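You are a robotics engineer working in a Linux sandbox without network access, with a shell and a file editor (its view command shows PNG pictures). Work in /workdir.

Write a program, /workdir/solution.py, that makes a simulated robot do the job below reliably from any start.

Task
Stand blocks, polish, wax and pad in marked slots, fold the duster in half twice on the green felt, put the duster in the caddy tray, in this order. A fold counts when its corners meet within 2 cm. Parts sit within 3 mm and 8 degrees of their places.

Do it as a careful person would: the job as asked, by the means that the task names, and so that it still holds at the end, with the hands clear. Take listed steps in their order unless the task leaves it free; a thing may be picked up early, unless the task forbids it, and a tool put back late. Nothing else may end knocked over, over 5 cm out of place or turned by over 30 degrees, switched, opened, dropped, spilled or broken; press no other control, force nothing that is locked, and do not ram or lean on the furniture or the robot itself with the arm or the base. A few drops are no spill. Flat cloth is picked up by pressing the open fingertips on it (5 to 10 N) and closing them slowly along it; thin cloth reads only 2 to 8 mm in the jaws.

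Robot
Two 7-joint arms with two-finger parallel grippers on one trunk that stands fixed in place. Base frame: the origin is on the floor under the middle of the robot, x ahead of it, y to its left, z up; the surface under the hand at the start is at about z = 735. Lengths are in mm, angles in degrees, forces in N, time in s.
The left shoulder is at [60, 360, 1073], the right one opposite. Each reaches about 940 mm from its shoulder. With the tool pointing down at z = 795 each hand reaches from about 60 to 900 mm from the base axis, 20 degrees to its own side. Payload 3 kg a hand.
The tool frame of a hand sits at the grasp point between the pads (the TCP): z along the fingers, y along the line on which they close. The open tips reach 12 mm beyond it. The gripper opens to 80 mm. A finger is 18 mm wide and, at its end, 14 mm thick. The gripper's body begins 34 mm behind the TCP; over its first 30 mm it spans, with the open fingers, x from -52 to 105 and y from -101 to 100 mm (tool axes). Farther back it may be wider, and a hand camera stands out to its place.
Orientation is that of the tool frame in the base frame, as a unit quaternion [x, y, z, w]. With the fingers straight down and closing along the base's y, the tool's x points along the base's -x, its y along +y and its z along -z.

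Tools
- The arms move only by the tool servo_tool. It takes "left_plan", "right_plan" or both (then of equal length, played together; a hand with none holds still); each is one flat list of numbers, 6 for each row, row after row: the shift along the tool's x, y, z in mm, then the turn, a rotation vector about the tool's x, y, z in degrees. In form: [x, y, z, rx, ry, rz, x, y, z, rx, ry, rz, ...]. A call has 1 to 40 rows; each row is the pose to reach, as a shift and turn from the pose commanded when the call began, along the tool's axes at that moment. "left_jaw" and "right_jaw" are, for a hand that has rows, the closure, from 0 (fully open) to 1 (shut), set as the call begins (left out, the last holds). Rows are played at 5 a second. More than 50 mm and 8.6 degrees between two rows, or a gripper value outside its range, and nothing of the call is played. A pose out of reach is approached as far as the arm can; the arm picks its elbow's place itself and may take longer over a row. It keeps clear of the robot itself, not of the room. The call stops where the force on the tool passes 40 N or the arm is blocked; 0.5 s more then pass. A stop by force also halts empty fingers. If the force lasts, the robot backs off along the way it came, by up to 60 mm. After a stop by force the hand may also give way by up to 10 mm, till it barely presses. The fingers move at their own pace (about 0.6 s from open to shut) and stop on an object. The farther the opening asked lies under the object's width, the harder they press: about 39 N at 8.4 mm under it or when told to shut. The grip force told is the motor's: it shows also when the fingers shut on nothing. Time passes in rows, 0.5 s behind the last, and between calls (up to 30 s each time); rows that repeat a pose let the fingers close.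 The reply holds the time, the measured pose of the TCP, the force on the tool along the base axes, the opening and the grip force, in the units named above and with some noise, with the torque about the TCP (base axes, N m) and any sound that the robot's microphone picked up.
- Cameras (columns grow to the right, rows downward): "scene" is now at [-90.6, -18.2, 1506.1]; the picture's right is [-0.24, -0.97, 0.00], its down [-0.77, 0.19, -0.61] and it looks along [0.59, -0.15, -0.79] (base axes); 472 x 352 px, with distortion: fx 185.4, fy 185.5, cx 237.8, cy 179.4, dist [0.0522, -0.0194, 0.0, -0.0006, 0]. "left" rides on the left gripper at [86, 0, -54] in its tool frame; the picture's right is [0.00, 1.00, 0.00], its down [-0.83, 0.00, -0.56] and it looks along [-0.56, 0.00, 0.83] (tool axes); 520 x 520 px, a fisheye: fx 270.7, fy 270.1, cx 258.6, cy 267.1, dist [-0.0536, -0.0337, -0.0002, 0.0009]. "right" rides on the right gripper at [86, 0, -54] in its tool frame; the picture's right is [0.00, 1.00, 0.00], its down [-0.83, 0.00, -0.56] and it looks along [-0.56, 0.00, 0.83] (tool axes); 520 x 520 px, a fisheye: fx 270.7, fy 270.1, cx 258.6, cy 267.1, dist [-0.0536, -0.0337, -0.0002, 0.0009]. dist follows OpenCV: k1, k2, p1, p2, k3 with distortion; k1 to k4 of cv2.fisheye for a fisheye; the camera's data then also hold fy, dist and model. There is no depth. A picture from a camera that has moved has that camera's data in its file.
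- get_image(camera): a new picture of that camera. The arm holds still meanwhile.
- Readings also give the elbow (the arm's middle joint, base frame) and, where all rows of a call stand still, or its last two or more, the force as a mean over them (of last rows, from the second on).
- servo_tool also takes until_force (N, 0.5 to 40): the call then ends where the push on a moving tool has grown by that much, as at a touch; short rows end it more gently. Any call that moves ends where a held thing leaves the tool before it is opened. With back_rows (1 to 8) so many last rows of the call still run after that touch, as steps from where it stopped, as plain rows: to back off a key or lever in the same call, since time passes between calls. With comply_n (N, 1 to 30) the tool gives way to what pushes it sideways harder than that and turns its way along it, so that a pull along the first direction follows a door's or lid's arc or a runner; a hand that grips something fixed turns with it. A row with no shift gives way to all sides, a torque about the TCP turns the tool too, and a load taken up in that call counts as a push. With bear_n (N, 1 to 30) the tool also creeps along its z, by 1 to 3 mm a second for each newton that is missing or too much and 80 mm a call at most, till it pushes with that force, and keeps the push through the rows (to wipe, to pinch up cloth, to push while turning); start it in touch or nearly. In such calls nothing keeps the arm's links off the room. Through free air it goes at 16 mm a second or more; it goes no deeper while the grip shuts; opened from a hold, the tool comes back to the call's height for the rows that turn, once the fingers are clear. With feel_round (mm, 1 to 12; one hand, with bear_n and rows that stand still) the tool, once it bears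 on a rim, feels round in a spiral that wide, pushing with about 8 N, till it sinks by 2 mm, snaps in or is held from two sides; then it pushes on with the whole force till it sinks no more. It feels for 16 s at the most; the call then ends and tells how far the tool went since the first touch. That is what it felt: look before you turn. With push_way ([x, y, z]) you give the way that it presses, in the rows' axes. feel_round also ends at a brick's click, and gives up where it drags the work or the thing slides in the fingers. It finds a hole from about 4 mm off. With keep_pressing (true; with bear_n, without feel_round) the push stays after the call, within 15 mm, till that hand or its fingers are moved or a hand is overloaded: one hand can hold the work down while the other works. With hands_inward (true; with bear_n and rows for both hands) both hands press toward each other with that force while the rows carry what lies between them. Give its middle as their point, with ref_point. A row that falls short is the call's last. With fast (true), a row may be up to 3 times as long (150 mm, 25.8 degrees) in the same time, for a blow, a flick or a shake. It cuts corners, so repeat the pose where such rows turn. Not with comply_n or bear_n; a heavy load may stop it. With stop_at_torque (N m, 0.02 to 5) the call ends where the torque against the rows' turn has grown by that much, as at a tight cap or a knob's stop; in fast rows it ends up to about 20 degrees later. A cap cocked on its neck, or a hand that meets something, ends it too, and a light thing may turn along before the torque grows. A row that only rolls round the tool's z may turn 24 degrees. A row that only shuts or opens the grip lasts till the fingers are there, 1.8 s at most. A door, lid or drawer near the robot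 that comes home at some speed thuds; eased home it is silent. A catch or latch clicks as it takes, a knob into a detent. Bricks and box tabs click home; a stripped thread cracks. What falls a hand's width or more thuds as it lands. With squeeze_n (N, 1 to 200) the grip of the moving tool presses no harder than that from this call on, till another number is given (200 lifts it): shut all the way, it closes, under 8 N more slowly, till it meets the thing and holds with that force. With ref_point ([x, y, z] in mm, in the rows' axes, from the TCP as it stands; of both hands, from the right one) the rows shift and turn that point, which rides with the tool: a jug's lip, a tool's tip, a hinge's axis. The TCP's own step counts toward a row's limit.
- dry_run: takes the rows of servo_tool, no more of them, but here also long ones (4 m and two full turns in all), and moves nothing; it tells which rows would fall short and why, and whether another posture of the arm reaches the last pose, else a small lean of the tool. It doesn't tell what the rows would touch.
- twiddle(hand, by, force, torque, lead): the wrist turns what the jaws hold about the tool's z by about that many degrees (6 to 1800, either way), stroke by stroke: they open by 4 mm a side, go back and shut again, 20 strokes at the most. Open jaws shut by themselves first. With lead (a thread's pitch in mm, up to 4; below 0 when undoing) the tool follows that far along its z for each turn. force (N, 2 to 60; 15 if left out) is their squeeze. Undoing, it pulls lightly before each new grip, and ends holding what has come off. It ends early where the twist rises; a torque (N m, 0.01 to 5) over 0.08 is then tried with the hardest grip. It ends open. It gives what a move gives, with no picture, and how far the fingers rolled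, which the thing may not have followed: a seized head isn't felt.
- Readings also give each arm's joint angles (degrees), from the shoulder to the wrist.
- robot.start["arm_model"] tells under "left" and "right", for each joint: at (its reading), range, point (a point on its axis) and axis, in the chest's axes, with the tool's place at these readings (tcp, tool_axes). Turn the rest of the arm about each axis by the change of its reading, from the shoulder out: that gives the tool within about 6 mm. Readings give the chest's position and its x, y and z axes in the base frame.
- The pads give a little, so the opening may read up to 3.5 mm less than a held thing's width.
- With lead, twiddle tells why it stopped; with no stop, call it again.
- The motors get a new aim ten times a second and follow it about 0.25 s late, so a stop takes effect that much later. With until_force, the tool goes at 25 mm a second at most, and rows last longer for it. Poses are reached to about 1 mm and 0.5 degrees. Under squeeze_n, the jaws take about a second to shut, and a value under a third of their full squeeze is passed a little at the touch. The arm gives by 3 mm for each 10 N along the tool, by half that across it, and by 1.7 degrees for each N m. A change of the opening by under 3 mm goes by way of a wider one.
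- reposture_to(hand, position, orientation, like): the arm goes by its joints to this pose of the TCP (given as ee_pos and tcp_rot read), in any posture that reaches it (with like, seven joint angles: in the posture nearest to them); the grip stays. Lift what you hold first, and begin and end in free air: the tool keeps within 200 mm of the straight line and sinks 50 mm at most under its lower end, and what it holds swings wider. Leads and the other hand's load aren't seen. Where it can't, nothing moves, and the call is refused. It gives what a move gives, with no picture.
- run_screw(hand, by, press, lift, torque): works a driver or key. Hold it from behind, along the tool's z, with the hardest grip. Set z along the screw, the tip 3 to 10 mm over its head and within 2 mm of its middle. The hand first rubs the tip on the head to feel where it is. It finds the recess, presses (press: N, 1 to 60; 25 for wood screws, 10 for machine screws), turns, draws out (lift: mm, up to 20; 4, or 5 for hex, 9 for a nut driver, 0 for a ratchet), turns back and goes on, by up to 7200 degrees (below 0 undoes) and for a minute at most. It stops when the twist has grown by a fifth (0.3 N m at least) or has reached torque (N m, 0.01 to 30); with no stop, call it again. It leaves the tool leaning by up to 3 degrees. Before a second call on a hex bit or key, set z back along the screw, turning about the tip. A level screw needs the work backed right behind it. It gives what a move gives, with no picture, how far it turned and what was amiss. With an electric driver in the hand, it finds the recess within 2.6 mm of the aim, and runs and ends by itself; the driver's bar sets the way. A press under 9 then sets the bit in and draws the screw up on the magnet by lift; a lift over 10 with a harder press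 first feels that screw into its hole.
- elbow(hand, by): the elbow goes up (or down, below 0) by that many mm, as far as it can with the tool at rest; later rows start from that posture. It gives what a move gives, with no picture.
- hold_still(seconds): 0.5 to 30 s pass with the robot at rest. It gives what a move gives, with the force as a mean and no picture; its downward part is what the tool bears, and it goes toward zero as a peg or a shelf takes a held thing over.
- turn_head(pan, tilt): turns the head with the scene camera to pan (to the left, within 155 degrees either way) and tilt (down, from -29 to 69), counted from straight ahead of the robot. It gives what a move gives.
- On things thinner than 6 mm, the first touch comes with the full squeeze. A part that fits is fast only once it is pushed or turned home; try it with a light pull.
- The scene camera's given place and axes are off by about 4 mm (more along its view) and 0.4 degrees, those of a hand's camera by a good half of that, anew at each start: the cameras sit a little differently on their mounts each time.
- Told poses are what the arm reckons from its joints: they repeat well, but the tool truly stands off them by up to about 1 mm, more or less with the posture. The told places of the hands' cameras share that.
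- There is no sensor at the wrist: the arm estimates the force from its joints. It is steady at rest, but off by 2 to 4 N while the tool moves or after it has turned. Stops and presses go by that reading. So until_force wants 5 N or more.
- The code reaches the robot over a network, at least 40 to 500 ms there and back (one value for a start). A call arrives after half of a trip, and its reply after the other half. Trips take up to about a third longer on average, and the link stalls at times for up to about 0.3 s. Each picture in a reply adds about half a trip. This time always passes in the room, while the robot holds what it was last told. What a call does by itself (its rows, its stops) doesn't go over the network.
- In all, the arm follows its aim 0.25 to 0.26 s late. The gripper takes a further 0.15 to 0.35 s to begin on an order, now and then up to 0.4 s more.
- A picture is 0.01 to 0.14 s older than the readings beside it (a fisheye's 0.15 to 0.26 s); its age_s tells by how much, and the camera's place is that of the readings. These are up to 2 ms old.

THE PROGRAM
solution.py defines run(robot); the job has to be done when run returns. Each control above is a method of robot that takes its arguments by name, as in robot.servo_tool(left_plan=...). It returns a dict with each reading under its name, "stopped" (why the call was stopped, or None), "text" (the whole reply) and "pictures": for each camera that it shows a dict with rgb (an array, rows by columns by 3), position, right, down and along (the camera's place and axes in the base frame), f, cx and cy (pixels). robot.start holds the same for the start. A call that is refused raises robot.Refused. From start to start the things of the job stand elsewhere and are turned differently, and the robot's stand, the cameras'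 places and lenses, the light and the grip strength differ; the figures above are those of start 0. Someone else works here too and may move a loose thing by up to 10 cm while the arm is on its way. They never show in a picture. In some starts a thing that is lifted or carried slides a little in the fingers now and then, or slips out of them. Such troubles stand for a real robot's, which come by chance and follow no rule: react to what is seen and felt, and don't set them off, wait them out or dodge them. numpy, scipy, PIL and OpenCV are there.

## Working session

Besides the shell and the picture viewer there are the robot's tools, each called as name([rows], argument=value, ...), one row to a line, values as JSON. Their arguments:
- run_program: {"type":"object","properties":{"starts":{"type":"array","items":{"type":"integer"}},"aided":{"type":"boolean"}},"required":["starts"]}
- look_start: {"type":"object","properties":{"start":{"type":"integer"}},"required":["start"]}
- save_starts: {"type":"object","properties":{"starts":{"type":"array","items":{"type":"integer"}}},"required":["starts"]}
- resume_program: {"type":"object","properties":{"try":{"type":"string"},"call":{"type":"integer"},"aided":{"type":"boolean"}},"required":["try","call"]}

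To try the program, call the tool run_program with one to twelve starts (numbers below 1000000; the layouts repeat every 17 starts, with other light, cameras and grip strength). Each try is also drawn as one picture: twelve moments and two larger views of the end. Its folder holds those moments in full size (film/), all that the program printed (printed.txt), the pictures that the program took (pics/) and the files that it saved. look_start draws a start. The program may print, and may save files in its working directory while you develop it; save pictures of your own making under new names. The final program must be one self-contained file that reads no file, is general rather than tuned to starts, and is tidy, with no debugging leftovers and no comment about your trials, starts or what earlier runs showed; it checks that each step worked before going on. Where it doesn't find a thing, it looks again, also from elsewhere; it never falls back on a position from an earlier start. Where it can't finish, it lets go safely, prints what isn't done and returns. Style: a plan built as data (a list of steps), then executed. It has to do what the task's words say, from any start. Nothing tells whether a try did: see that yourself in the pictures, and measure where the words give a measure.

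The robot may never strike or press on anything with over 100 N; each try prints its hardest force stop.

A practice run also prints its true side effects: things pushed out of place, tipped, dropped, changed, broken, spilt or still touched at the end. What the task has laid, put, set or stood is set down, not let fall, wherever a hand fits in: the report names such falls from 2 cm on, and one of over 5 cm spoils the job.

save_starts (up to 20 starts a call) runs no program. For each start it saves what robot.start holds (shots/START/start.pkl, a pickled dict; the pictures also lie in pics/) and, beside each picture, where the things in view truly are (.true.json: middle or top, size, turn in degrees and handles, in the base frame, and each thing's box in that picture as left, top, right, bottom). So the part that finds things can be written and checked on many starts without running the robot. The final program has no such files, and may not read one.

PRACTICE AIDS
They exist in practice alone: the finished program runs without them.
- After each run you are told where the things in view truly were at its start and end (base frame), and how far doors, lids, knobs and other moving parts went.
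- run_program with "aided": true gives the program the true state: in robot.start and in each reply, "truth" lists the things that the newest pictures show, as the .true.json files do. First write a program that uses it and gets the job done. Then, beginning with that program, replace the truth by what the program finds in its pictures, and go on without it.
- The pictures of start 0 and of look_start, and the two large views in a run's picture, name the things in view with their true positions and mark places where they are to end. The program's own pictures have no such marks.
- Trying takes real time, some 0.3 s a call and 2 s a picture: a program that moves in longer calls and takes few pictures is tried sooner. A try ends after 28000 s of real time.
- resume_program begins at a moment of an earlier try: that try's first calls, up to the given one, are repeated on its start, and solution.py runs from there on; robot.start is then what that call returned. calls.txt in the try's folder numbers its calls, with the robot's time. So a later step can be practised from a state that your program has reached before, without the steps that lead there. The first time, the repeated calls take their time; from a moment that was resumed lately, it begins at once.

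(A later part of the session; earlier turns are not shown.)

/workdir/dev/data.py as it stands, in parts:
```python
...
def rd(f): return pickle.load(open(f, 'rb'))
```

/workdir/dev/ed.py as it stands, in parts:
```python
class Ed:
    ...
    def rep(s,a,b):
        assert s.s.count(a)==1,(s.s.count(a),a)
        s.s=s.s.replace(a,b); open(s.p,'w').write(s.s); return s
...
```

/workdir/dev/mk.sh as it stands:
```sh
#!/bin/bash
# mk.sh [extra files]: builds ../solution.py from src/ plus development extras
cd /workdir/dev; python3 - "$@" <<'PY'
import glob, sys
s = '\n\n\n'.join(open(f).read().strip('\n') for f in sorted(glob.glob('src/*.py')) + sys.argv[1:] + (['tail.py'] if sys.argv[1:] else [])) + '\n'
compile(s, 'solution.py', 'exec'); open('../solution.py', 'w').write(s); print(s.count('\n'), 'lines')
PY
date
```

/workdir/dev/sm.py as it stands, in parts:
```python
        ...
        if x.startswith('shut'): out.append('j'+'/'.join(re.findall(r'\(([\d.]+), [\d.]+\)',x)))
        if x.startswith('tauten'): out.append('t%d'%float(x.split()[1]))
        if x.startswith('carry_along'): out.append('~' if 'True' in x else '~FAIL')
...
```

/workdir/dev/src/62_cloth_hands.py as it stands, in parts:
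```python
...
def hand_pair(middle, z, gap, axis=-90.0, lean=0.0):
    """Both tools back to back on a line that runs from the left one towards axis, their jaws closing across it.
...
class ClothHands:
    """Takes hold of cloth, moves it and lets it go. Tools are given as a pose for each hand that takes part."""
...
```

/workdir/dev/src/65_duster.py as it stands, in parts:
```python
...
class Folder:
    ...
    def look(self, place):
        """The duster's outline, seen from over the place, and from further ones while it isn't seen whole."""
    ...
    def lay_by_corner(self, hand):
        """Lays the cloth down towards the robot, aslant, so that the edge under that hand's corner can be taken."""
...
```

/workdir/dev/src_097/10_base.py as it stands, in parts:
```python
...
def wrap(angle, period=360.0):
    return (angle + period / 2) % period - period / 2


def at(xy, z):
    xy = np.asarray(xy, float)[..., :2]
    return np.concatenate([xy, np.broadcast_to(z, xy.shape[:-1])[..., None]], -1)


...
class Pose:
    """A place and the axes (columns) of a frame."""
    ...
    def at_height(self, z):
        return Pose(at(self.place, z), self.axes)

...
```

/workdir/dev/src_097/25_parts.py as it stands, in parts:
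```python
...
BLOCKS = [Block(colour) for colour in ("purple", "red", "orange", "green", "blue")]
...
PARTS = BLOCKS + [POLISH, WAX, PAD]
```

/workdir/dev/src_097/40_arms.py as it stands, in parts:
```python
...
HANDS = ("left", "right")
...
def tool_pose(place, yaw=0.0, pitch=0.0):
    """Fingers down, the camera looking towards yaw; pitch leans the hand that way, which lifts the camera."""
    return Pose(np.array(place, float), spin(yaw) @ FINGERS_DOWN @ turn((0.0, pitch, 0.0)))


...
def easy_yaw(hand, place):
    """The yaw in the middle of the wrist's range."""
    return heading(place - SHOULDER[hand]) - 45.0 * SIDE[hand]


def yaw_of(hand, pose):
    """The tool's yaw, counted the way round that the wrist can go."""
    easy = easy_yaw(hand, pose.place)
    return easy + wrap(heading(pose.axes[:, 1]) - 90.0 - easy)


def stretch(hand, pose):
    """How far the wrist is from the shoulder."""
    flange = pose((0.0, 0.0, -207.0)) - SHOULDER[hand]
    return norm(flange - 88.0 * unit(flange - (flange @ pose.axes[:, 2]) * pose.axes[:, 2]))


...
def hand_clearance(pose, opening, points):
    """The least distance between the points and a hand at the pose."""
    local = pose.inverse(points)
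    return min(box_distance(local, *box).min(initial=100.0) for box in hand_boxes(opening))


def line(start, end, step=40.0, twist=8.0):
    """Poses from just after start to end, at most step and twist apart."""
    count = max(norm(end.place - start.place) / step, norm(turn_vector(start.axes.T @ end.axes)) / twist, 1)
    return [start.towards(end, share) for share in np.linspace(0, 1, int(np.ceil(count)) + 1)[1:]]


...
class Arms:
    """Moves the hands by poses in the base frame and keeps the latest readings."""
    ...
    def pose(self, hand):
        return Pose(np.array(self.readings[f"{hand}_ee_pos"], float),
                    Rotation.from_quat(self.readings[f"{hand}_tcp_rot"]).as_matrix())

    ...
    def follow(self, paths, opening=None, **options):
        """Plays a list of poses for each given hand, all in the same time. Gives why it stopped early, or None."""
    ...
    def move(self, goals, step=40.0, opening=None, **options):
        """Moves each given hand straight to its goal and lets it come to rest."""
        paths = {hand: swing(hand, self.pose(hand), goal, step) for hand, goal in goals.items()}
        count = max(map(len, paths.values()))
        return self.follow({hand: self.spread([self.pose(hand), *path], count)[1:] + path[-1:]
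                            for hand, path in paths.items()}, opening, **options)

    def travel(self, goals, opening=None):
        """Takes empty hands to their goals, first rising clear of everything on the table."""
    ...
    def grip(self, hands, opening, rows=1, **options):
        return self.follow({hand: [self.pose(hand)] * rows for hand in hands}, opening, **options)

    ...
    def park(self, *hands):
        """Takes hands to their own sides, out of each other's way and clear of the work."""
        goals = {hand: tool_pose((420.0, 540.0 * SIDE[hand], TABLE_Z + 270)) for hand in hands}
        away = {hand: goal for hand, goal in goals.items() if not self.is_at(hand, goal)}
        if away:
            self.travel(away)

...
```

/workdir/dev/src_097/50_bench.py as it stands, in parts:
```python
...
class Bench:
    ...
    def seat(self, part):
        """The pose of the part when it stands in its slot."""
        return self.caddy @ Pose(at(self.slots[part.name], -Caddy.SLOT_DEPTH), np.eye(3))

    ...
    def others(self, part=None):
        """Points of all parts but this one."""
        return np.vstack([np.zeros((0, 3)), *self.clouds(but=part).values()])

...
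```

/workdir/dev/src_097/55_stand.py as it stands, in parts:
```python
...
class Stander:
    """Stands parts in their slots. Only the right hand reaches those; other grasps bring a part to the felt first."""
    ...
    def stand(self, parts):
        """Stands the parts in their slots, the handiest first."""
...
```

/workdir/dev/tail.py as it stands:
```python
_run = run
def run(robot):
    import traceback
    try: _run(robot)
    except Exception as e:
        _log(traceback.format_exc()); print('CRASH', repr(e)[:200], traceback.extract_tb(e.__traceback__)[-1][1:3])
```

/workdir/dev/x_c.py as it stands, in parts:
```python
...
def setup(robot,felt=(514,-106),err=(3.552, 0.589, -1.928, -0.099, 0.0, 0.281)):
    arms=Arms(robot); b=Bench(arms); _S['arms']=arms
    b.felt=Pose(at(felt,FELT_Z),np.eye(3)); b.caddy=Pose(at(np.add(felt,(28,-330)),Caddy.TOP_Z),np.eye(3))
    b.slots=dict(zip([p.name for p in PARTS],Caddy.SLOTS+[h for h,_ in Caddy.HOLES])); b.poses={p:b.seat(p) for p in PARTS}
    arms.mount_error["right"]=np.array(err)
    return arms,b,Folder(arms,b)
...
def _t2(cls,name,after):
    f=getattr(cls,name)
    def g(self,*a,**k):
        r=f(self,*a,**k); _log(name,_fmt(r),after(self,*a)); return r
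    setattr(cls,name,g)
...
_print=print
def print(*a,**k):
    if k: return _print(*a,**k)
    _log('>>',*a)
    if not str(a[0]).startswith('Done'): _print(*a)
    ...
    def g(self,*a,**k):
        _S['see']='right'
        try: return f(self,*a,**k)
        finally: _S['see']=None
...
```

View /tmp/m.png

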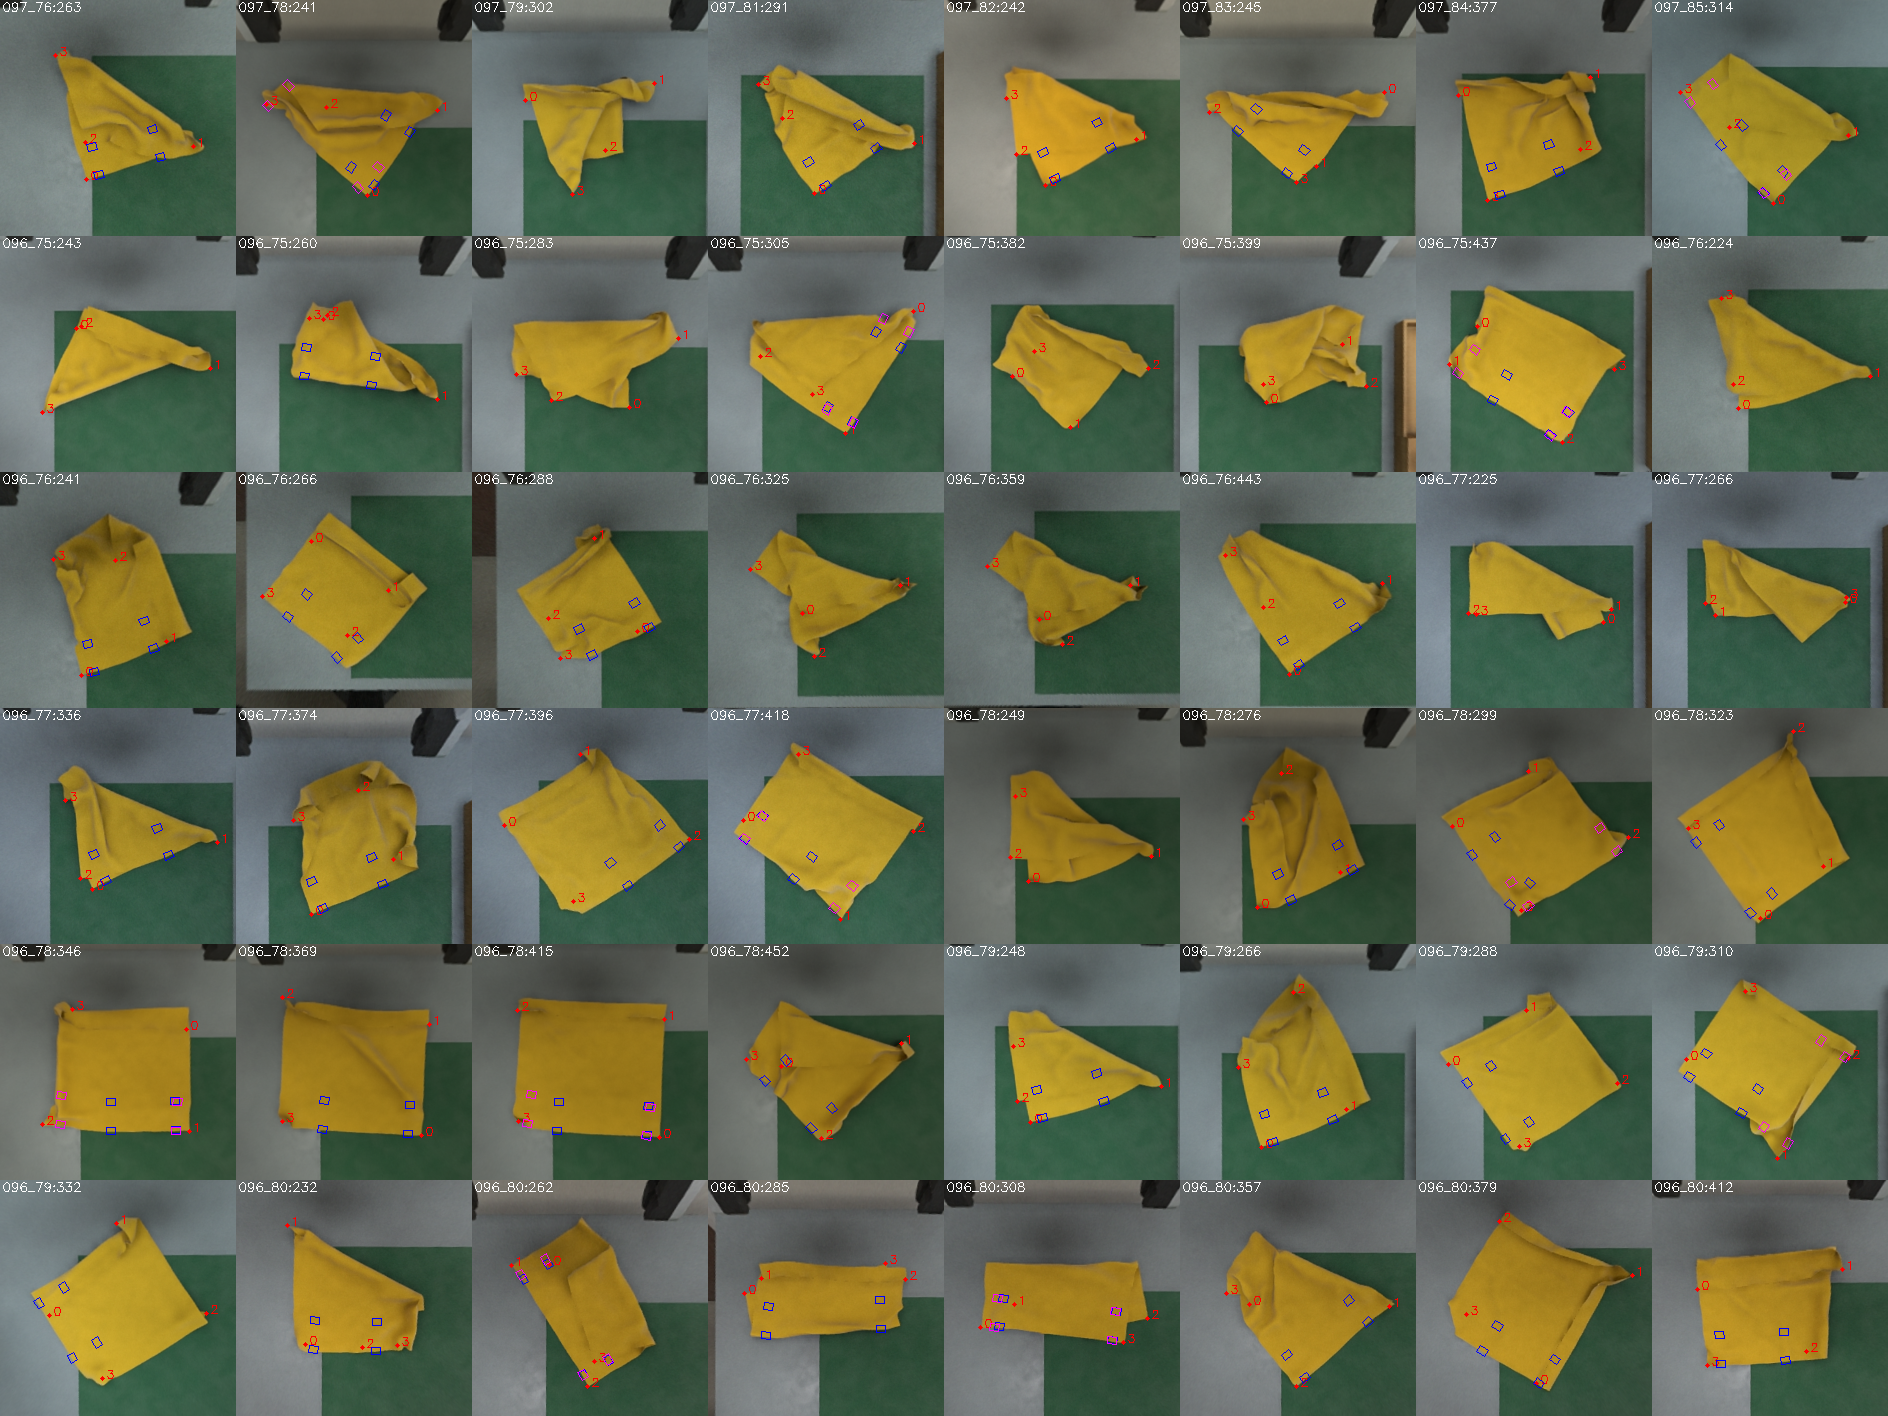

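```bash
cd /workdir/dev; python3 - <<'E'
from lib import *
import glob
r=rd(sorted(glob.glob('../runs/097_start85/p0*'))[0])
for t in r['truth']: print({k:v for k,v in t.items() if k in ('name','centre','size','yaw','tilt')})
E
grep -n "def find_furniture" -A32 src/50_bench.py; grep -n "def fits" -A14 src/50_bench.py; grep -n "def view_from" -A18 src/50_bench.py; sed -n 1,40p mock.py | tail -12
```

```text
{'name': 'purple sanding block', 'centre': [532.0, -40.0, 767.0], 'size': [20.0, 50.0, 60.0], 'yaw': 147.0, 'tilt': 0}
{'name': 'red sanding block', 'centre': [501.0, 110.0, 765.0], 'size': [20.0, 50.0, 60.0], 'yaw': -5.0, 'tilt': 0}
{'name': 'orange sanding block', 'centre': [480.0, -145.0, 767.0], 'size': [20.0, 50.0, 60.0], 'yaw': -20.0, 'tilt': 0}
{'name': 'green sanding block', 'centre': [601.0, 94.0, 765.0], 'size': [20.0, 50.0, 60.0], 'yaw': -21.0, 'tilt': 0}
{'name': 'blue sanding block', 'centre': [357.0, 90.0, 765.0], 'size': [20.0, 50.0, 60.0], 'yaw': 53.0, 'tilt': 0}
{'name': 'polish bottle', 'centre': [425.0, 128.0, 782.0], 'size': [36.0, 36.0, 94.0], 'yaw': 83.0, 'tilt': 0}
{'name': 'wax tin', 'centre': [379.0, -54.0, 764.0], 'size': [44.0, 44.0, 54.0], 'yaw': 166.0, 'tilt': 0}
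{'name': 'buffing pad', 'centre': [454.0, 64.0, 773.0], 'size': [40.0, 40.0, 76.0], 'yaw': -90.0, 'tilt': 0}
{'name': 'duster', 'centre': [707.0, 128.0, 750.0]}
{'name': 'green felt', 'size': [370.0, 370.0], 'yaw': 90.0}
{'name': 'caddy tray', 'size': [228.0, 216.0], 'yaw': -90.0}
{'name': 'finishing caddy', 'centre': [542.0, -486.0, 752.0], 'size': [240.0, 396.0, 34.0], 'yaw': -90.0, 'tilt': 0}
{'name': 'blue work t-shirt', 'centre': [479.0, -898.0, 785.0]}
{'name': 'washing basket', 'centre': [485.0, -895.0, 777.0], 'size': [310.0, 240.0, 85.0], 'yaw': -180.0, 'tilt': 0}
64:    def find_furniture(self):
65-        """Finds the felt and the caddy, and measures the right camera's mounting against the caddy."""
66-        arms = self.arms
67-        views = [arms.view(camera, arms.robot.start) for camera in arms.robot.start["pictures"]]
68-        for x, y in ((None, None), (330, 330), (480, 200), (380, 520)):
69-            if x:
70-                arms.travel({hand: camera_pose((x, y * SIDE[hand], TABLE_Z + 430), 0, 15) for hand in HANDS})
71-                views = [arms.look(camera) for camera in ("scene", *HANDS)]
72-            self.felt, self.caddy = find_felt(views), Caddy.find(views)
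73-            if self.felt and self.caddy and self.measure_caddy():
74-                return
75-        raise StepFailed("the felt and the caddy were not both found")
76-
77-    def measure_caddy(self):
78-        arms = self.arms
79-        arms.make_room_for("right")
80-        views = [self.view_from("right", self.caddy, eye, yaw, pitch) for eye, yaw, pitch in
81-                 (((-130, 0, 190), 0, 20), ((-80, 70, 160), -70, 0), ((-80, -70, 160), 80, 0))]
82-        pose, mount_error, support = Caddy.calibrate(views, Caddy.find(views) or self.caddy)
83-        if support < 0.6:
84-            return False
85-        self.caddy, arms.mount_error["right"] = pose, mount_error
86-        self.slots = Caddy.read_labels(views, pose, PARTS)
87-        return True
88-
89-    def view_from(self, hand, frame, eye, yaw=0.0, pitch=15.0):
90-        """A picture from a place given in a frame on the table."""
91-        self.arms.travel({hand: frame @ camera_pose(eye, yaw, pitch)}, FULLY_OPEN)
92-        return self.arms.look(hand)
93-
94-    def ground(self, points):
95-        """The points, brought to the height of what lies under them: table, felt, caddy or tray."""
96-        on_felt, on_caddy = (frame.inverse(at(points, 0.0))[..., :2] for frame in (self.felt, self.caddy))
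130:    def fits(self, hand, tool, opening):
131-        """Whether the hand can be there: within reach, off the ground, and clear of the wall behind the table."""
132-        if not in_reach(hand, tool) or self.felt.inverse(tool((0, 0, -310)))[0] > 320:
133-            return False
134-        points = tool(hand_points(opening))
135-        return (points - self.ground(points))[:, 2].min() > 2.0 and self.felt.inverse(points)[:, 0].max() < 378
136-
137-    def clear_for(self, view, part, pose):
138-        """Where the picture doesn't show things that would hide the part at this pose: other parts and the caddy."""
139-        eye, points = view.eye.place, pose(part.skin)
140-        clear = self.clear_at(view, part, points.mean(0))
141-        at_rim = points + (eye - points) * ((Caddy.TOP_Z - points[:, 2:]) / (eye[2] - points[:, 2:]))
142-        hidden = (points[:, 2] < Caddy.TOP_Z - 1) & (self.ground(at_rim)[:, 2] == Caddy.TOP_Z)
143-        if hidden.mean() < 0.15 or hidden.all():
144-            return clear * (not hidden.all())
89:    def view_from(self, hand, frame, eye, yaw=0.0, pitch=15.0):
90-        """A picture from a place given in a frame on the table."""
91-        self.arms.travel({hand: frame @ camera_pose(eye, yaw, pitch)}, FULLY_OPEN)
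92-        return self.arms.look(hand)
93-
94-    def ground(self, points):
95-        """The points, brought to the height of what lies under them: table, felt, caddy or tray."""
96-        on_felt, on_caddy = (frame.inverse(at(points, 0.0))[..., :2] for frame in (self.felt, self.caddy))
97-        return at(points, np.select(
98-            [(abs(on_caddy - Caddy.TRAY[:2]) < Caddy.TRAY_SIZE / 2).all(-1), (abs(on_caddy) < Caddy.SIZE / 2).all(-1),
99-             (abs(on_felt) < FELT_SIDE / 2).all(-1)], [Caddy.TOP_Z + Caddy.TRAY[2], Caddy.TOP_Z, FELT_Z], TABLE_Z))
100-
101-    def spots(self, middle, half_x, half_y):
102-        return self.ground(middle[:2] + grid(np.arange(-half_x, half_x, 4), np.arange(-half_y, half_y, 4)))
103-
104-    def seat(self, part):
105-        """The pose of the part when it stands in its slot."""
106-        return self.caddy @ Pose(at(self.slots[part.name], -Caddy.SLOT_DEPTH), np.eye(3))
107-
                if h+'_jaw' in o: s.r[h+'_width']=80*(1-o[h+'_jaw']) or s.rng.choice([0,2.,7.],p=[.15,.75,.1])
        s.r['time']+=.1; return dict(s.r)
    def reposture_to(s,hand,position,orientation,like): s.r.update({hand+'_ee_pos':position,hand+'_tcp_rot':orientation}); return dict(s.r)
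    def dry_run(s,**o): return dict(text='every row is in reach')
r=R([174,174,190,211,234,234,255,255,282]); r.r['right_joint angles'][2]=90
def _v(self,camera,rep):
    q=rep['rr']; c=next(iter(q['pictures'])); return View(q['pictures'][c],Pose(np.array(q[c+'_ee_pos']),Rotation.from_quat(q[c+'_tcp_rot']).as_matrix()),80.,q['fix'])
Arms.view=_v
arms,b,f=setup(r,(464,-56)); b.track_caddy=lambda *a:True
for st in build_plan(b,Stander(arms,b),f)[5:]:
    try: st.action(); _print('ok',st.name)
    except StepFailed as e: _print('failed',st.name,e); f.set_down()
```

```bash
cd /workdir/dev; cat > x_q.py <<'E'
def _quick(self, parts):
    if parts is not BLOCKS: return
    arms, b = self.arms, self.bench; arms.park('left'); fy = b.felt.place[1]; tries = {}
    for n in range(15):
        arms.look('scene')
        T = [t for k, t in _S['truth'].items() if any(w in k for w in ('sanding block', 'polish b', 'wax tin', 'buffing')) and fy - 215 < t['centre'][1] < 330 and t['centre'][2] > 700 and tries.get(k, 0) < 4]
        if not T: break
        t = max(T, key=lambda t: t['centre'][2]); k = tries[t['name']] = tries.get(t['name'], 0) + 1
        c = np.array(t['centre']); g = tool_pose(at(c, max(752, 2 * c[2] - 735 - 22)), wrap(t['yaw'] + 90 * k - 45, 180) + 45)
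        arms.travel({'right': g.at_height(890)}, 75); arms.move({'right': g}, 30); arms.grip(['right'], 0, 4, squeeze_n=20)
        d = Pose(np.array([400. + 65 * (n % 6), fy - 510 - 70 * (n // 6 % 2), 900]), g.axes)
        if not arms.follow({'right': line(arms.pose('right'), g.at_height(900)) + line(g.at_height(900), d, 48) + line(d, d.at_height(g.place[2] + 6))}): arms.grip(['right'], 70, 3)
        arms.move({'right': arms.pose('right').at_height(900)})
    b.poses = {p: b.seat(p) for p in PARTS}
Stander.stand = _quick
_S['limit']=250
_bp = build_plan
def build_plan(*a): return _bp(*a)[:_S.get('steps', 6)]
_t2(ClothHands,'smooth_out',lambda s,*a:'')
_t2(ClothHands,'stroke',lambda s,*a:'')
E
python3 - <<'E'
from ed import Ed
Ed('sm.py').rep("        if x.startswith('tauten')","        if x.startswith('smooth_out'): out.append('CORNER')\n        if x.startswith('stroke'): out.append('ACROSS')\n        if x.startswith('tauten')")
E
./mk.sh dbg.py x_c.py x_q.py; for i in 1 2 3; do timeout 300 python3 mock.py $i 2>&1 | tail -4 | cut -c1-200; done; grep -c smooth_out /tmp/mock/log.txt; grep -c stroke /tmp/mock/log.txt; grep -n "def wrap" -A3 src/10_base.py
```

```text
2423 lines
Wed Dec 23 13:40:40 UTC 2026
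ok spread the duster on the felt
ok spread the duster on the felt
ok spread the duster on the felt
0
1
61:def wrap(angle, period=360.0):
62-    return (angle + period / 2) % period - period / 2
63-
64-
```

```bash
cd /workdir/dev; cat > x_e.py <<'E'
def run(robot):
    for felt in ((464,-60),(564,-106)):
      arms,b,f=setup(robot,felt); hands=f.hands
      ClothHands.holds=lambda *a:True
      def carry(s,tools,step=15.):
        _print([(t.place.astype(int).tolist(),int(stretch(h,t)),int(yaw_of(h,t)-easy_yaw(h,t.place)),int(hand_clearance(t,44.,b.others()))) for h,t in tools.items()]); s.arms.move(tools,step); return True
      ClothHands.carry=carry
      for h in HANDS:
        arms.move(hand_pair(np.array((500.,0)),760,190,-70)); f.lay_by_corner(h)
    _S['truth']['red sanding block']=dict(name='red sanding block',centre=[500,0,765],yaw=20)
    Arms.look=lambda *a:0
    Stander(arms,b).stand(BLOCKS)
E
./mk.sh dbg.py x_c.py x_q.py x_e.py; python3 mock3.py 1 | awk 'NR%6==2||NR%6==5||NR>24' | cut -c1-150;  ./mk.sh dbg.py x_c.py x_q.py
```

```text
2437 lines
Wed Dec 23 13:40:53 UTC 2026
[([690, 158, 1057], 552, 0, 100), ([779, -9, 1057], 663, 47, 100)]
[([430, 20, 792], 421, 25, 100), ([519, -147, 792], 424, 48, 81)]
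[([779, 9, 1057], 663, -47, 100), ([690, -158, 1057], 552, 0, 100)]
[([519, 147, 792], 424, -48, 100), ([430, -20, 792], 421, -25, 100)]
[([719, 158, 1057], 577, 0, 100), ([917, -214, 1057], 735, 63, 100)]
[([459, 20, 792], 442, 23, 100), ([657, -352, 792], 514, 72, 28)]
[([808, 9, 1057], 689, -47, 100), ([719, -158, 1057], 577, 0, 100)]
[([548, 147, 792], 450, -49, 100), ([459, -20, 792], 442, -23, 100)]
[13 330s w0] smooth_out None 
[26 332s w0] smooth_out None 
[40 333s w0] smooth_out None 
[53 334s w0] smooth_out None 

2423 lines
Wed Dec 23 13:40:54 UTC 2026
```

run_program(starts=[86,87,88,89,90,91,92,93,94,95], aided=true)

```text
start 86: the program ran to its end; ended at 464 s after 191 calls; force stops 3, the hardest at 40 N; side effects: none; picture: runs/099_start86/film.png
truly, at the start (base frame, mm): purple sanding block middle [453.0, 259.0, 765.0], turned 79.0 degrees; red sanding block middle [464.0, 142.0, 765.0], turned 8.0 degrees; orange sanding block middle [413.0, -77.0, 767.0], turned -95.0 degrees; green sanding block middle [396.0, 45.0, 767.0], turned -146.0 degrees; blue sanding block middle [422.0, -21.0, 767.0], turned 113.0 degrees; polish bottle middle [375.0, 228.0, 782.0], turned 15.0 degrees; wax tin middle [539.0, 147.0, 762.0], turned 169.0 degrees; buffing pad middle [395.0, 139.0, 773.0], turned -69.0 degrees; duster middle [753.0, 128.0, 753.0], its own corners [[717.0, 229.0, 738.0], [801.0, 218.0, 747.0], [753.0, 29.0, 736.0], [654.0, 111.0, 736.0]], 25% lying open; green felt top [514.0, -106.0, 737.0], turned 90.0 degrees; caddy tray top [626.0, -436.0, 741.0], turned -90.0 degrees; finishing caddy middle [542.0, -436.0, 752.0], turned -90.0 degrees
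truly, at the end (base frame, mm): purple sanding block middle [642.0, -617.0, 765.0], turned 81.0 degrees; red sanding block middle [727.0, -614.0, 765.0], turned 8.0 degrees; orange sanding block middle [532.0, -681.0, 745.0], turned 70.0 degrees; green sanding block middle [590.0, -616.0, 765.0], turned -137.0 degrees; blue sanding block middle [603.0, -573.0, 761.0], turned 90.0 degrees; polish bottle middle [401.0, -613.0, 782.0], turned 15.0 degrees; wax tin middle [465.0, -595.0, 762.0], turned 163.0 degrees; buffing pad middle [450.0, -636.0, 773.0], turned -54.0 degrees; duster middle [506.0, -37.0, 744.0], its own corners [[449.0, 22.0, 754.0], [596.0, 116.0, 753.0], [394.0, 24.0, 738.0], [496.0, -167.0, 738.0]], 44% lying open; green felt top [514.0, -106.0, 737.0], turned 90.0 degrees; caddy tray top [626.0, -436.0, 741.0], turned -90.0 degrees; finishing caddy middle [542.0, -436.0, 752.0], turned -90.0 degrees
truly, parts that move: door lever turns from 0 (shut) to 40 (open) degrees: -0 at the start, -0 to -0 on the way, -0 at the end
CRASH TimeoutError('cloth time limit') (2371, '_guard')

start 87: the program ran to its end; ended at 494 s after 213 calls; force stops 0; side effects: fk block3000 on the floor; picture: runs/099_start87/film.png
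truly, at the start (base frame, mm): purple sanding block middle [501.0, -39.0, 767.0], turned -116.0 degrees; red sanding block middle [495.0, 107.0, 765.0], turned 143.0 degrees; orange sanding block middle [694.0, -54.0, 767.0], turned -133.0 degrees; green sanding block middle [432.0, 131.0, 765.0], turned -3.0 degrees; blue sanding block middle [377.0, 137.0, 765.0], turned -162.0 degrees; polish bottle middle [534.0, 186.0, 782.0], turned -176.0 degrees; wax tin middle [466.0, 273.0, 762.0], turned -158.0 degrees; buffing pad middle [555.0, 26.0, 775.0], turned -104.0 degrees; duster middle [803.0, 161.0, 752.0], its own corners [[732.0, 242.0, 736.0], [822.0, 262.0, 744.0], [817.0, 65.0, 736.0], [710.0, 168.0, 741.0]], 28% lying open; green felt top [564.0, -106.0, 737.0], turned 90.0 degrees; caddy tray top [676.0, -436.0, 741.0], turned -90.0 degrees; finishing caddy middle [592.0, -436.0, 752.0], turned -90.0 degrees
truly, at the end (base frame, mm): purple sanding block middle [529.0, -614.0, 765.0], turned -116.0 degrees; red sanding block middle [662.0, -614.0, 765.0], turned 143.0 degrees; orange sanding block middle [594.0, -614.0, 765.0], turned -133.0 degrees; green sanding block middle [398.0, -684.0, 745.0], turned 150.0 degrees; blue sanding block middle [370.0, 196.0, 10.0], turned 42.0 degrees; polish bottle middle [400.0, -614.0, 782.0], turned -176.0 degrees; wax tin middle [724.0, -614.0, 762.0], turned -158.0 degrees; buffing pad middle [459.0, -617.0, 773.0], turned -104.0 degrees; duster middle [686.0, -46.0, 757.0], its own corners [[557.0, -66.0, 738.0], [683.0, -27.0, 747.0], [720.0, 88.0, 748.0], [619.0, -86.0, 748.0]], 31% lying open; green felt top [564.0, -106.0, 737.0], turned 90.0 degrees; caddy tray top [676.0, -436.0, 741.0], turned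 -90.0 degrees; finishing caddy middle [592.0, -436.0, 752.0], turned -90.0 degrees; blue work t-shirt middle [529.0, -849.0, 785.0], its own corners (two of the hem, then the upper outer ends) [[486.0, -947.0, 741.0], [505.0, -915.0, 740.0], [569.0, -945.0, 769.0], [554.0, -945.0, 743.0]], the middle of its top edge [550.0, -790.0, 818.0], 12% lying open; washing basket middle [535.0, -845.0, 777.0], turned 180.0 degrees
truly, parts that move: door lever turns from 0 (shut) to 40 (open) degrees: -0 at the start, -0 to -0 on the way, -0 at the end
CRASH TimeoutError('cloth time limit') (2371, '_guard')

start 88: the program ran to its end; ended at 446 s after 164 calls; force stops 0; side effects: none; picture: runs/099_start88/film.png
truly, at the start (base frame, mm): purple sanding block middle [643.0, -58.0, 767.0], turned 175.0 degrees; red sanding block middle [353.0, 168.0, 765.0], turned 54.0 degrees; orange sanding block middle [430.0, 109.0, 765.0], turned 38.0 degrees; green sanding block middle [441.0, 188.0, 765.0], turned -105.0 degrees; blue sanding block middle [364.0, 78.0, 765.0], turned 165.0 degrees; polish bottle middle [544.0, 196.0, 782.0], turned 39.0 degrees; wax tin middle [499.0, 101.0, 762.0], turned 86.0 degrees; buffing pad middle [536.0, -92.0, 775.0], turned 122.0 degrees; duster middle [754.0, 56.0, 752.0], its own corners [[688.0, 139.0, 739.0], [772.0, 150.0, 736.0], [756.0, -31.0, 736.0], [670.0, 10.0, 738.0]], 26% lying open; green felt top [514.0, -156.0, 737.0], turned 90.0 degrees; caddy tray top [626.0, -486.0, 741.0], turned -90.0 degrees; finishing caddy middle [542.0, -486.0, 752.0], turned -90.0 degrees; door lever middle [922.0, 412.0, 1021.0], turned to -0.0 degrees (shut 0.0, open 40.0)
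truly, at the end (base frame, mm): purple sanding block middle [531.0, -666.0, 765.0], turned 175.0 degrees; red sanding block middle [596.0, -666.0, 765.0], turned 54.0 degrees; orange sanding block middle [658.0, -667.0, 765.0], turned 38.0 degrees; green sanding block middle [726.0, -666.0, 765.0], turned -105.0 degrees; polish bottle middle [399.0, -665.0, 782.0], turned 39.0 degrees; wax tin middle [464.0, -748.0, 762.0], turned 85.0 degrees; buffing pad middle [459.0, -669.0, 773.0], turned 121.0 degrees; duster middle [699.0, -37.0, 742.0], its own corners [[547.0, 4.0, 738.0], [782.0, 99.0, 740.0], [712.0, 44.0, 736.0], [603.0, -185.0, 738.0]], 50% lying open; green felt top [514.0, -156.0, 737.0], turned 90.0 degrees; caddy tray top [626.0, -486.0, 741.0], turned -90.0 degrees
truly, parts that move: door lever turns from 0 (shut) to 40 (open) degrees: -0 at the start, -0 to -0 on the way, -0 at the end
CRASH TimeoutError('cloth time limit') (2371, '_guard')

start 89: the program ran to its end; ended at 480 s after 189 calls; force stops 5, the hardest at 60 N; side effects: none; picture: runs/099_start89/film.png
truly, at the start (base frame, mm): purple sanding block middle [336.0, 137.0, 765.0], turned 4.0 degrees; red sanding block middle [459.0, 110.0, 765.0], turned 147.0 degrees; orange sanding block middle [533.0, 113.0, 765.0], turned 74.0 degrees; green sanding block middle [307.0, 223.0, 765.0], turned -150.0 degrees; blue sanding block middle [397.0, 117.0, 765.0], turned 22.0 degrees; polish bottle middle [421.0, 239.0, 782.0], turned 91.0 degrees; wax tin middle [535.0, 170.0, 762.0], turned -102.0 degrees; buffing pad middle [352.0, 28.0, 775.0], turned 10.0 degrees; duster middle [670.0, 108.0, 751.0], its own corners [[597.0, 179.0, 740.0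], [685.0, 197.0, 736.0], [668.0, 49.0, 736.0], [594.0, 54.0, 738.0]], 24% lying open; green felt top [464.0, -106.0, 737.0], turned 90.0 degrees; caddy tray top [576.0, -436.0, 741.0], turned -90.0 degrees; finishing caddy middle [492.0, -436.0, 752.0], turned -90.0 degrees
truly, at the end (base frame, mm): purple sanding block middle [607.0, -611.0, 745.0], turned 161.0 degrees; red sanding block middle [666.0, -615.0, 765.0], turned 155.0 degrees; orange sanding block middle [726.0, -616.0, 765.0], turned 74.0 degrees; green sanding block middle [439.0, -640.0, 745.0], turned 9.0 degrees; blue sanding block middle [590.0, -693.0, 745.0], turned 167.0 degrees; polish bottle middle [396.0, -629.0, 782.0], turned 95.0 degrees; wax tin middle [535.0, -669.0, 762.0], turned -114.0 degrees; buffing pad middle [466.0, -584.0, 773.0], turned 17.0 degrees; duster middle [526.0, -5.0, 741.0], its own corners [[648.0, 79.0, 750.0], [551.0, 163.0, 736.0], [362.0, 10.0, 738.0], [436.0, -48.0, 749.0]], 58% lying open; green felt top [464.0, -106.0, 737.0], turned 90.0 degrees; caddy tray top [576.0, -436.0, 741.0], turned -90.0 degrees; finishing caddy middle [492.0, -436.0, 752.0], turned -90.0 degrees
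truly, parts that move: door lever turns from 0 (shut) to 40 (open) degrees: -0 at the start, -0 to -0 on the way, -0 at the end
CRASH TimeoutError('cloth time limit') (2371, '_guard')

start 90: the program ran to its end; ended at 529 s after 213 calls; force stops 5, the hardest at 44 N; side effects: fk polish on the floor; picture: runs/099_start90/film.png
truly, at the start (base frame, mm): purple sanding block middle [350.0, 288.0, 765.0], turned 142.0 degrees; red sanding block middle [363.0, 6.0, 767.0], turned -131.0 degrees; orange sanding block middle [386.0, 96.0, 767.0], turned -68.0 degrees; green sanding block middle [445.0, 261.0, 765.0], turned -101.0 degrees; blue sanding block middle [362.0, 212.0, 765.0], turned -18.0 degrees; polish bottle middle [569.0, 281.0, 782.0], turned -148.0 degrees; wax tin middle [550.0, 202.0, 762.0], turned 34.0 degrees; buffing pad middle [416.0, 202.0, 773.0], turned -87.0 degrees; duster middle [731.0, 172.0, 750.0], its own corners [[668.0, 202.0, 736.0], [706.0, 272.0, 741.0], [779.0, 92.0, 736.0], [670.0, 134.0, 736.0]], 26% lying open; green felt top [514.0, -56.0, 737.0], turned 90.0 degrees; caddy tray top [626.0, -386.0, 741.0], turned -90.0 degrees; finishing caddy middle [542.0, -386.0, 752.0], turned -90.0 degrees
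truly, at the end (base frame, mm): purple sanding block middle [466.0, -553.0, 765.0], turned 137.0 degrees; red sanding block middle [721.0, -562.0, 765.0], turned -133.0 degrees; orange sanding block middle [393.0, -568.0, 765.0], turned -64.0 degrees; green sanding block middle [516.0, -555.0, 765.0], turned -94.0 degrees; blue sanding block middle [594.0, -633.0, 765.0], turned -18.0 degrees; polish bottle middle [559.0, 598.0, 18.0], turned -177.0 degrees; wax tin middle [694.0, -676.0, 762.0], turned 17.0 degrees; buffing pad middle [654.0, -557.0, 773.0], turned -85.0 degrees; duster middle [513.0, -28.0, 746.0], its own corners [[623.0, 126.0, 745.0], [412.0, 20.0, 738.0], [522.0, -127.0, 738.0], [495.0, -42.0, 738.0]], 42% lying open; green felt top [514.0, -56.0, 737.0], turned 90.0 degrees; caddy tray top [626.0, -386.0, 741.0], turned -90.0 degrees; finishing caddy middle [542.0, -386.0, 752.0], turned -90.0 degrees
truly, parts that move: door lever turns from 0 (shut) to 40 (open) degrees: -0 at the start, -0 to -0 on the way, -0 at the end
CRASH TimeoutError('cloth time limit') (2371, '_guard')

start 91: the program ran to its end; ended at 515 s after 226 calls; force stops 1, the hardest at 40 N; side effects: none; picture: runs/099_start91/film.png
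truly, at the start (base frame, mm): purple sanding block middle [469.0, 210.0, 765.0], turned -27.0 degrees; red sanding block middle [333.0, 209.0, 765.0], turned -158.0 degrees; orange sanding block middle [507.0, 52.0, 767.0], turned 106.0 degrees; green sanding block middle [577.0, 293.0, 765.0], turned 170.0 degrees; blue sanding block middle [464.0, -14.0, 767.0], turned -150.0 degrees; polish bottle middle [513.0, 300.0, 782.0], turned -78.0 degrees; wax tin middle [579.0, 198.0, 762.0], turned -159.0 degrees; buffing pad middle [408.0, 298.0, 773.0], turned 161.0 degrees; duster middle [750.0, 211.0, 751.0], its own corners [[669.0, 294.0, 736.0], [746.0, 308.0, 741.0], [794.0, 108.0, 736.0], [662.0, 193.0, 741.0]], 26% lying open; green felt top [514.0, -56.0, 737.0], turned 90.0 degrees; caddy tray top [626.0, -386.0, 741.0], turned -90.0 degrees; finishing caddy middle [542.0, -386.0, 752.0], turned -90.0 degrees; door lever middle [922.0, 512.0, 1021.0], turned to -0.0 degrees (shut 0.0, open 40.0)
truly, at the end (base frame, mm): purple sanding block middle [662.0, -562.0, 765.0], turned -27.0 degrees; red sanding block middle [729.0, -562.0, 765.0], turned -155.0 degrees; orange sanding block middle [505.0, -556.0, 745.0], turned -48.0 degrees; green sanding block middle [589.0, 337.0, 765.0], turned 170.0 degrees; blue sanding block middle [597.0, -561.0, 765.0], turned -150.0 degrees; polish bottle middle [395.0, -563.0, 782.0], turned -74.0 degrees; wax tin middle [615.0, -618.0, 757.0], turned 8.0 degrees; buffing pad middle [451.0, -566.0, 773.0], turned 168.0 degrees; duster middle [618.0, -1.0, 738.0], its own corners [[717.0, -144.0, 742.0], [711.0, 147.0, 745.0], [478.0, 132.0, 739.0], [483.0, -148.0, 748.0]], 88% lying open; green felt top [514.0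, -56.0, 737.0], turned 90.0 degrees; caddy tray top [626.0, -386.0, 741.0], turned -90.0 degrees; finishing caddy middle [542.0, -386.0, 752.0], turned -90.0 degrees
truly, parts that move: door lever turns from 0 (shut) to 40 (open) degrees: -0 at the start, -0 to -0 on the way, -0 at the end
CRASH TimeoutError('cloth time limit') (2371, '_guard')

start 92: the program ran to its end; ended at 458 s after 178 calls; force stops 2, the hardest at 41 N; side effects: none; picture: runs/099_start92/film.png
truly, at the start (base frame, mm): purple sanding block middle [439.0, 9.0, 767.0], turned 112.0 degrees; red sanding block middle [386.0, 312.0, 765.0], turned -84.0 degrees; orange sanding block middle [430.0, 191.0, 765.0], turned 70.0 degrees; green sanding block middle [613.0, 90.0, 767.0], turned 9.0 degrees; blue sanding block middle [402.0, 254.0, 765.0], turned 56.0 degrees; polish bottle middle [506.0, 222.0, 782.0], turned -86.0 degrees; wax tin middle [485.0, 295.0, 762.0], turned -162.0 degrees; buffing pad middle [403.0, 74.0, 775.0], turned 58.0 degrees; duster middle [738.0, 214.0, 750.0], its own corners [[668.0, 256.0, 736.0], [725.0, 311.0, 736.0], [766.0, 134.0, 736.0], [676.0, 130.0, 736.0]], 25% lying open; green felt top [514.0, -56.0, 737.0], turned 90.0 degrees; caddy tray top [626.0, -386.0, 741.0], turned -90.0 degrees; finishing caddy middle [542.0, -386.0, 752.0], turned -90.0 degrees; door lever middle [922.0, 512.0, 1021.0], turned to -0.0 degrees (shut 0.0, open 40.0)
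truly, at the end (base frame, mm): purple sanding block middle [517.0, -563.0, 765.0], turned 111.0 degrees; red sanding block middle [663.0, -563.0, 765.0], turned -84.0 degrees; orange sanding block middle [726.0, -562.0, 765.0], turned 70.0 degrees; green sanding block middle [597.0, -562.0, 765.0], turned 9.0 degrees; blue sanding block middle [402.0, -593.0, 765.0], turned 68.0 degrees; polish bottle middle [400.0, -562.0, 782.0], turned -86.0 degrees; wax tin middle [458.0, -629.0, 762.0], turned -163.0 degrees; buffing pad middle [469.0, -565.0, 773.0], turned 62.0 degrees; duster middle [672.0, -45.0, 744.0], its own corners [[663.0, -3.0, 738.0], [788.0, 42.0, 736.0], [515.0, -3.0, 738.0], [597.0, -184.0, 745.0]], 47% lying open; green felt top [514.0, -56.0, 737.0], turned 90.0 degrees; caddy tray top [626.0, -386.0, 741.0], turned -90.0 degrees; finishing caddy middle [542.0, -386.0, 752.0], turned -90.0 degrees; blue work t-shirt middle [480.0, -800.0, 783.0], its own corners (two of the hem, then the upper outer ends) [[435.0, -901.0, 741.0], [455.0, -868.0, 740.0], [520.0, -899.0, 770.0], [504.0, -899.0, 743.0]], the middle of its top edge [501.0, -735.0, 810.0], 13% lying open; washing basket middle [485.0, -798.0, 777.0], turned 180.0 degrees
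truly, parts that move: door lever turns from 0 (shut) to 40 (open) degrees: -0 at the start, -0 to -0 on the way, -0 at the end
CRASH TimeoutError('cloth time limit') (2371, '_guard')

start 93: the program ran to its end; ended at 527 s after 216 calls; force stops 2, the hardest at 49 N; side effects: fk block400 on the floor; picture: runs/099_start93/film.png
truly, at the start (base frame, mm): purple sanding block middle [515.0, 131.0, 765.0], turned 112.0 degrees; red sanding block middle [372.0, 81.0, 765.0], turned 175.0 degrees; orange sanding block middle [437.0, 70.0, 765.0], turned -103.0 degrees; green sanding block middle [461.0, -34.0, 767.0], turned 120.0 degrees; blue sanding block middle [668.0, -34.0, 767.0], turned -112.0 degrees; polish bottle middle [662.0, 186.0, 782.0], turned -52.0 degrees; wax tin middle [626.0, 94.0, 762.0], turned 32.0 degrees; buffing pad middle [567.0, -63.0, 775.0], turned 69.0 degrees; duster middle [772.0, 54.0, 752.0], its own corners [[701.0, 139.0, 745.0], [786.0, 150.0, 736.0], [789.0, -40.0, 736.0], [682.0, 39.0, 736.0]], 26% lying open; green felt top [564.0, -156.0, 737.0], turned 90.0 degrees; caddy tray top [676.0, -486.0, 741.0], turned -90.0 degrees; finishing caddy middle [592.0, -486.0, 752.0], turned -90.0 degrees
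truly, at the end (base frame, mm): purple sanding block middle [460.0, -664.0, 765.0], turned 118.0 degrees; red sanding block middle [240.0, 161.0, 10.0], turned 48.0 degrees; orange sanding block middle [582.0, -748.0, 765.0], turned -113.0 degrees; green sanding block middle [725.0, -669.0, 765.0], turned 120.0 degrees; blue sanding block middle [398.0, -741.0, 765.0], turned -112.0 degrees; polish bottle middle [662.0, 186.0, 782.0], turned -52.0 degrees; wax tin middle [658.0, -740.0, 762.0], turned 32.0 degrees; buffing pad middle [662.0, -669.0, 773.0], turned 69.0 degrees; duster middle [528.0, 71.0, 746.0], its own corners [[524.0, -86.0, 746.0], [569.0, -24.0, 738.0], [492.0, 124.0, 752.0], [492.0, 89.0, 736.0]], 33% lying open; green felt top [564.0, -156.0, 737.0], turned 90.0 degrees; caddy tray top [676.0, -486.0, 741.0], turned -90.0 degrees; finishing caddy middle [592.0, -486.0, 752.0], turned -90.0 degrees
truly, parts that move: door lever turns from 0 (shut) to 40 (open) degrees: -0 at the start, -0 to -0 on the way, -0 at the end
CRASH TimeoutError('cloth time limit') (2371, '_guard')

start 94: the program ran to its end; ended at 519 s after 215 calls; force stops 3, the hardest at 40 N; side effects: none; picture: runs/099_start94/film.png
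truly, at the start (base frame, mm): purple sanding block middle [393.0, 41.0, 767.0], turned 11.0 degrees; red sanding block middle [567.0, 193.0, 765.0], turned 150.0 degrees; orange sanding block middle [454.0, 271.0, 765.0], turned -173.0 degrees; green sanding block middle [417.0, 148.0, 765.0], turned -68.0 degrees; blue sanding block middle [352.0, 112.0, 767.0], turned 22.0 degrees; polish bottle middle [589.0, 264.0, 782.0], turned -179.0 degrees; wax tin middle [555.0, 14.0, 764.0], turned -127.0 degrees; buffing pad middle [342.0, 267.0, 773.0], turned -147.0 degrees; duster middle [753.0, 173.0, 750.0], its own corners [[685.0, 246.0, 736.0], [768.0, 266.0, 741.0], [788.0, 73.0, 736.0], [672.0, 134.0, 737.0]], 26% lying open; green felt top [514.0, -56.0, 737.0], turned 90.0 degrees; caddy tray top [626.0, -386.0, 741.0], turned -90.0 degrees; finishing caddy middle [542.0, -386.0, 752.0], turned -90.0 degrees
truly, at the end (base frame, mm): purple sanding block middle [725.0, -566.0, 765.0], turned 11.0 degrees; red sanding block middle [444.0, -625.0, 745.0], turned -32.0 degrees; orange sanding block middle [529.0, -641.0, 765.0], turned -174.0 degrees; green sanding block middle [607.0, -648.0, 745.0], turned 100.0 degrees; blue sanding block middle [414.0, -562.0, 765.0], turned 17.0 degrees; polish bottle middle [601.0, 325.0, 782.0], turned 179.0 degrees; wax tin middle [673.0, -638.0, 762.0], turned 140.0 degrees; buffing pad middle [650.0, -533.0, 773.0], turned -141.0 degrees; duster middle [685.0, -38.0, 742.0], its own corners [[630.0, -193.0, 762.0], [736.0, 41.0, 743.0], [642.0, 126.0, 738.0], [537.0, -47.0, 738.0]], 55% lying open; green felt top [514.0, -56.0, 737.0], turned 90.0 degrees; caddy tray top [626.0, -386.0, 741.0], turned -90.0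 degrees; finishing caddy middle [542.0, -386.0, 752.0], turned -90.0 degrees; blue work t-shirt middle [485.0, -814.0, 784.0], its own corners (two of the hem, then the upper outer ends) [[435.0, -912.0, 741.0], [456.0, -881.0, 740.0], [521.0, -915.0, 771.0], [503.0, -914.0, 743.0]], the middle of its top edge [512.0, -751.0, 812.0], 13% lying open; washing basket middle [491.0, -812.0, 777.0], turned 176.0 degrees
truly, parts that move: door lever turns from 0 (shut) to 40 (open) degrees: -0 at the start, -0 to -0 on the way, -0 at the end
CRASH TimeoutError('cloth time limit') (2371, '_guard')

start 95: the program ran to its end; ended at 381 s after 163 calls; force stops 3, the hardest at 41 N; side effects: none; picture: runs/099_start95/film.png
truly, at the start (base frame, mm): purple sanding block middle [474.0, 218.0, 765.0], turned -129.0 degrees; red sanding block middle [305.0, 164.0, 765.0], turned 21.0 degrees; orange sanding block middle [409.0, 230.0, 765.0], turned -162.0 degrees; green sanding block middle [359.0, 227.0, 765.0], turned 18.0 degrees; blue sanding block middle [398.0, 36.0, 767.0], turned -60.0 degrees; polish bottle middle [376.0, 149.0, 782.0], turned 29.0 degrees; wax tin middle [452.0, 148.0, 762.0], turned 79.0 degrees; buffing pad middle [557.0, -80.0, 775.0], turned 86.0 degrees; duster middle [687.0, 145.0, 752.0], its own corners [[641.0, 222.0, 737.0], [730.0, 231.0, 743.0], [677.0, 57.0, 736.0], [599.0, 133.0, 736.0]], 25% lying open; green felt top [464.0, -106.0, 737.0], turned 90.0 degrees; caddy tray top [576.0, -436.0, 741.0], turned -90.0 degrees; door lever middle [872.0, 462.0, 1021.0], turned to -0.0 degrees (shut 0.0, open 40.0); finishing caddy middle [492.0, -436.0, 752.0], turned -90.0 degrees
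truly, at the end (base frame, mm): purple sanding block middle [576.0, -625.0, 765.0], turned -163.0 degrees; red sanding block middle [645.0, -619.0, 745.0], turned -158.0 degrees; orange sanding block middle [367.0, -651.0, 745.0], turned 156.0 degrees; green sanding block middle [463.0, -683.0, 765.0], turned 18.0 degrees; blue sanding block middle [533.0, -612.0, 765.0], turned -60.0 degrees; polish bottle middle [402.0, -611.0, 782.0], turned 26.0 degrees; wax tin middle [476.0, -235.0, 759.0], turned 105.0 degrees; buffing pad middle [465.0, -614.0, 773.0], turned 86.0 degrees; duster middle [601.0, 9.0, 738.0], its own corners [[714.0, -132.0, 764.0], [464.0, -140.0, 738.0], [456.0, 152.0, 736.0], [701.0, 139.0, 755.0]], 89% lying open; green felt top [464.0, -106.0, 737.0], turned 90.0 degrees; caddy tray top [576.0, -436.0, 741.0], turned -90.0 degrees; finishing caddy middle [492.0, -436.0, 752.0], turned -90.0 degrees; blue work t-shirt middle [430.0, -859.0, 784.0], its own corners (two of the hem, then the upper outer ends) [[383.0, -960.0, 741.0], [404.0, -927.0, 740.0], [471.0, -958.0, 771.0], [452.0, -959.0, 743.0]], the middle of its top edge [453.0, -796.0, 813.0], 13% lying open; washing basket middle [436.0, -858.0, 777.0], turned 179.0 degrees
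truly, parts that move: door lever turns from 0 (shut) to 40 (open) degrees: -0 at the start, -0 to -0 on the way, -0 at the end
```

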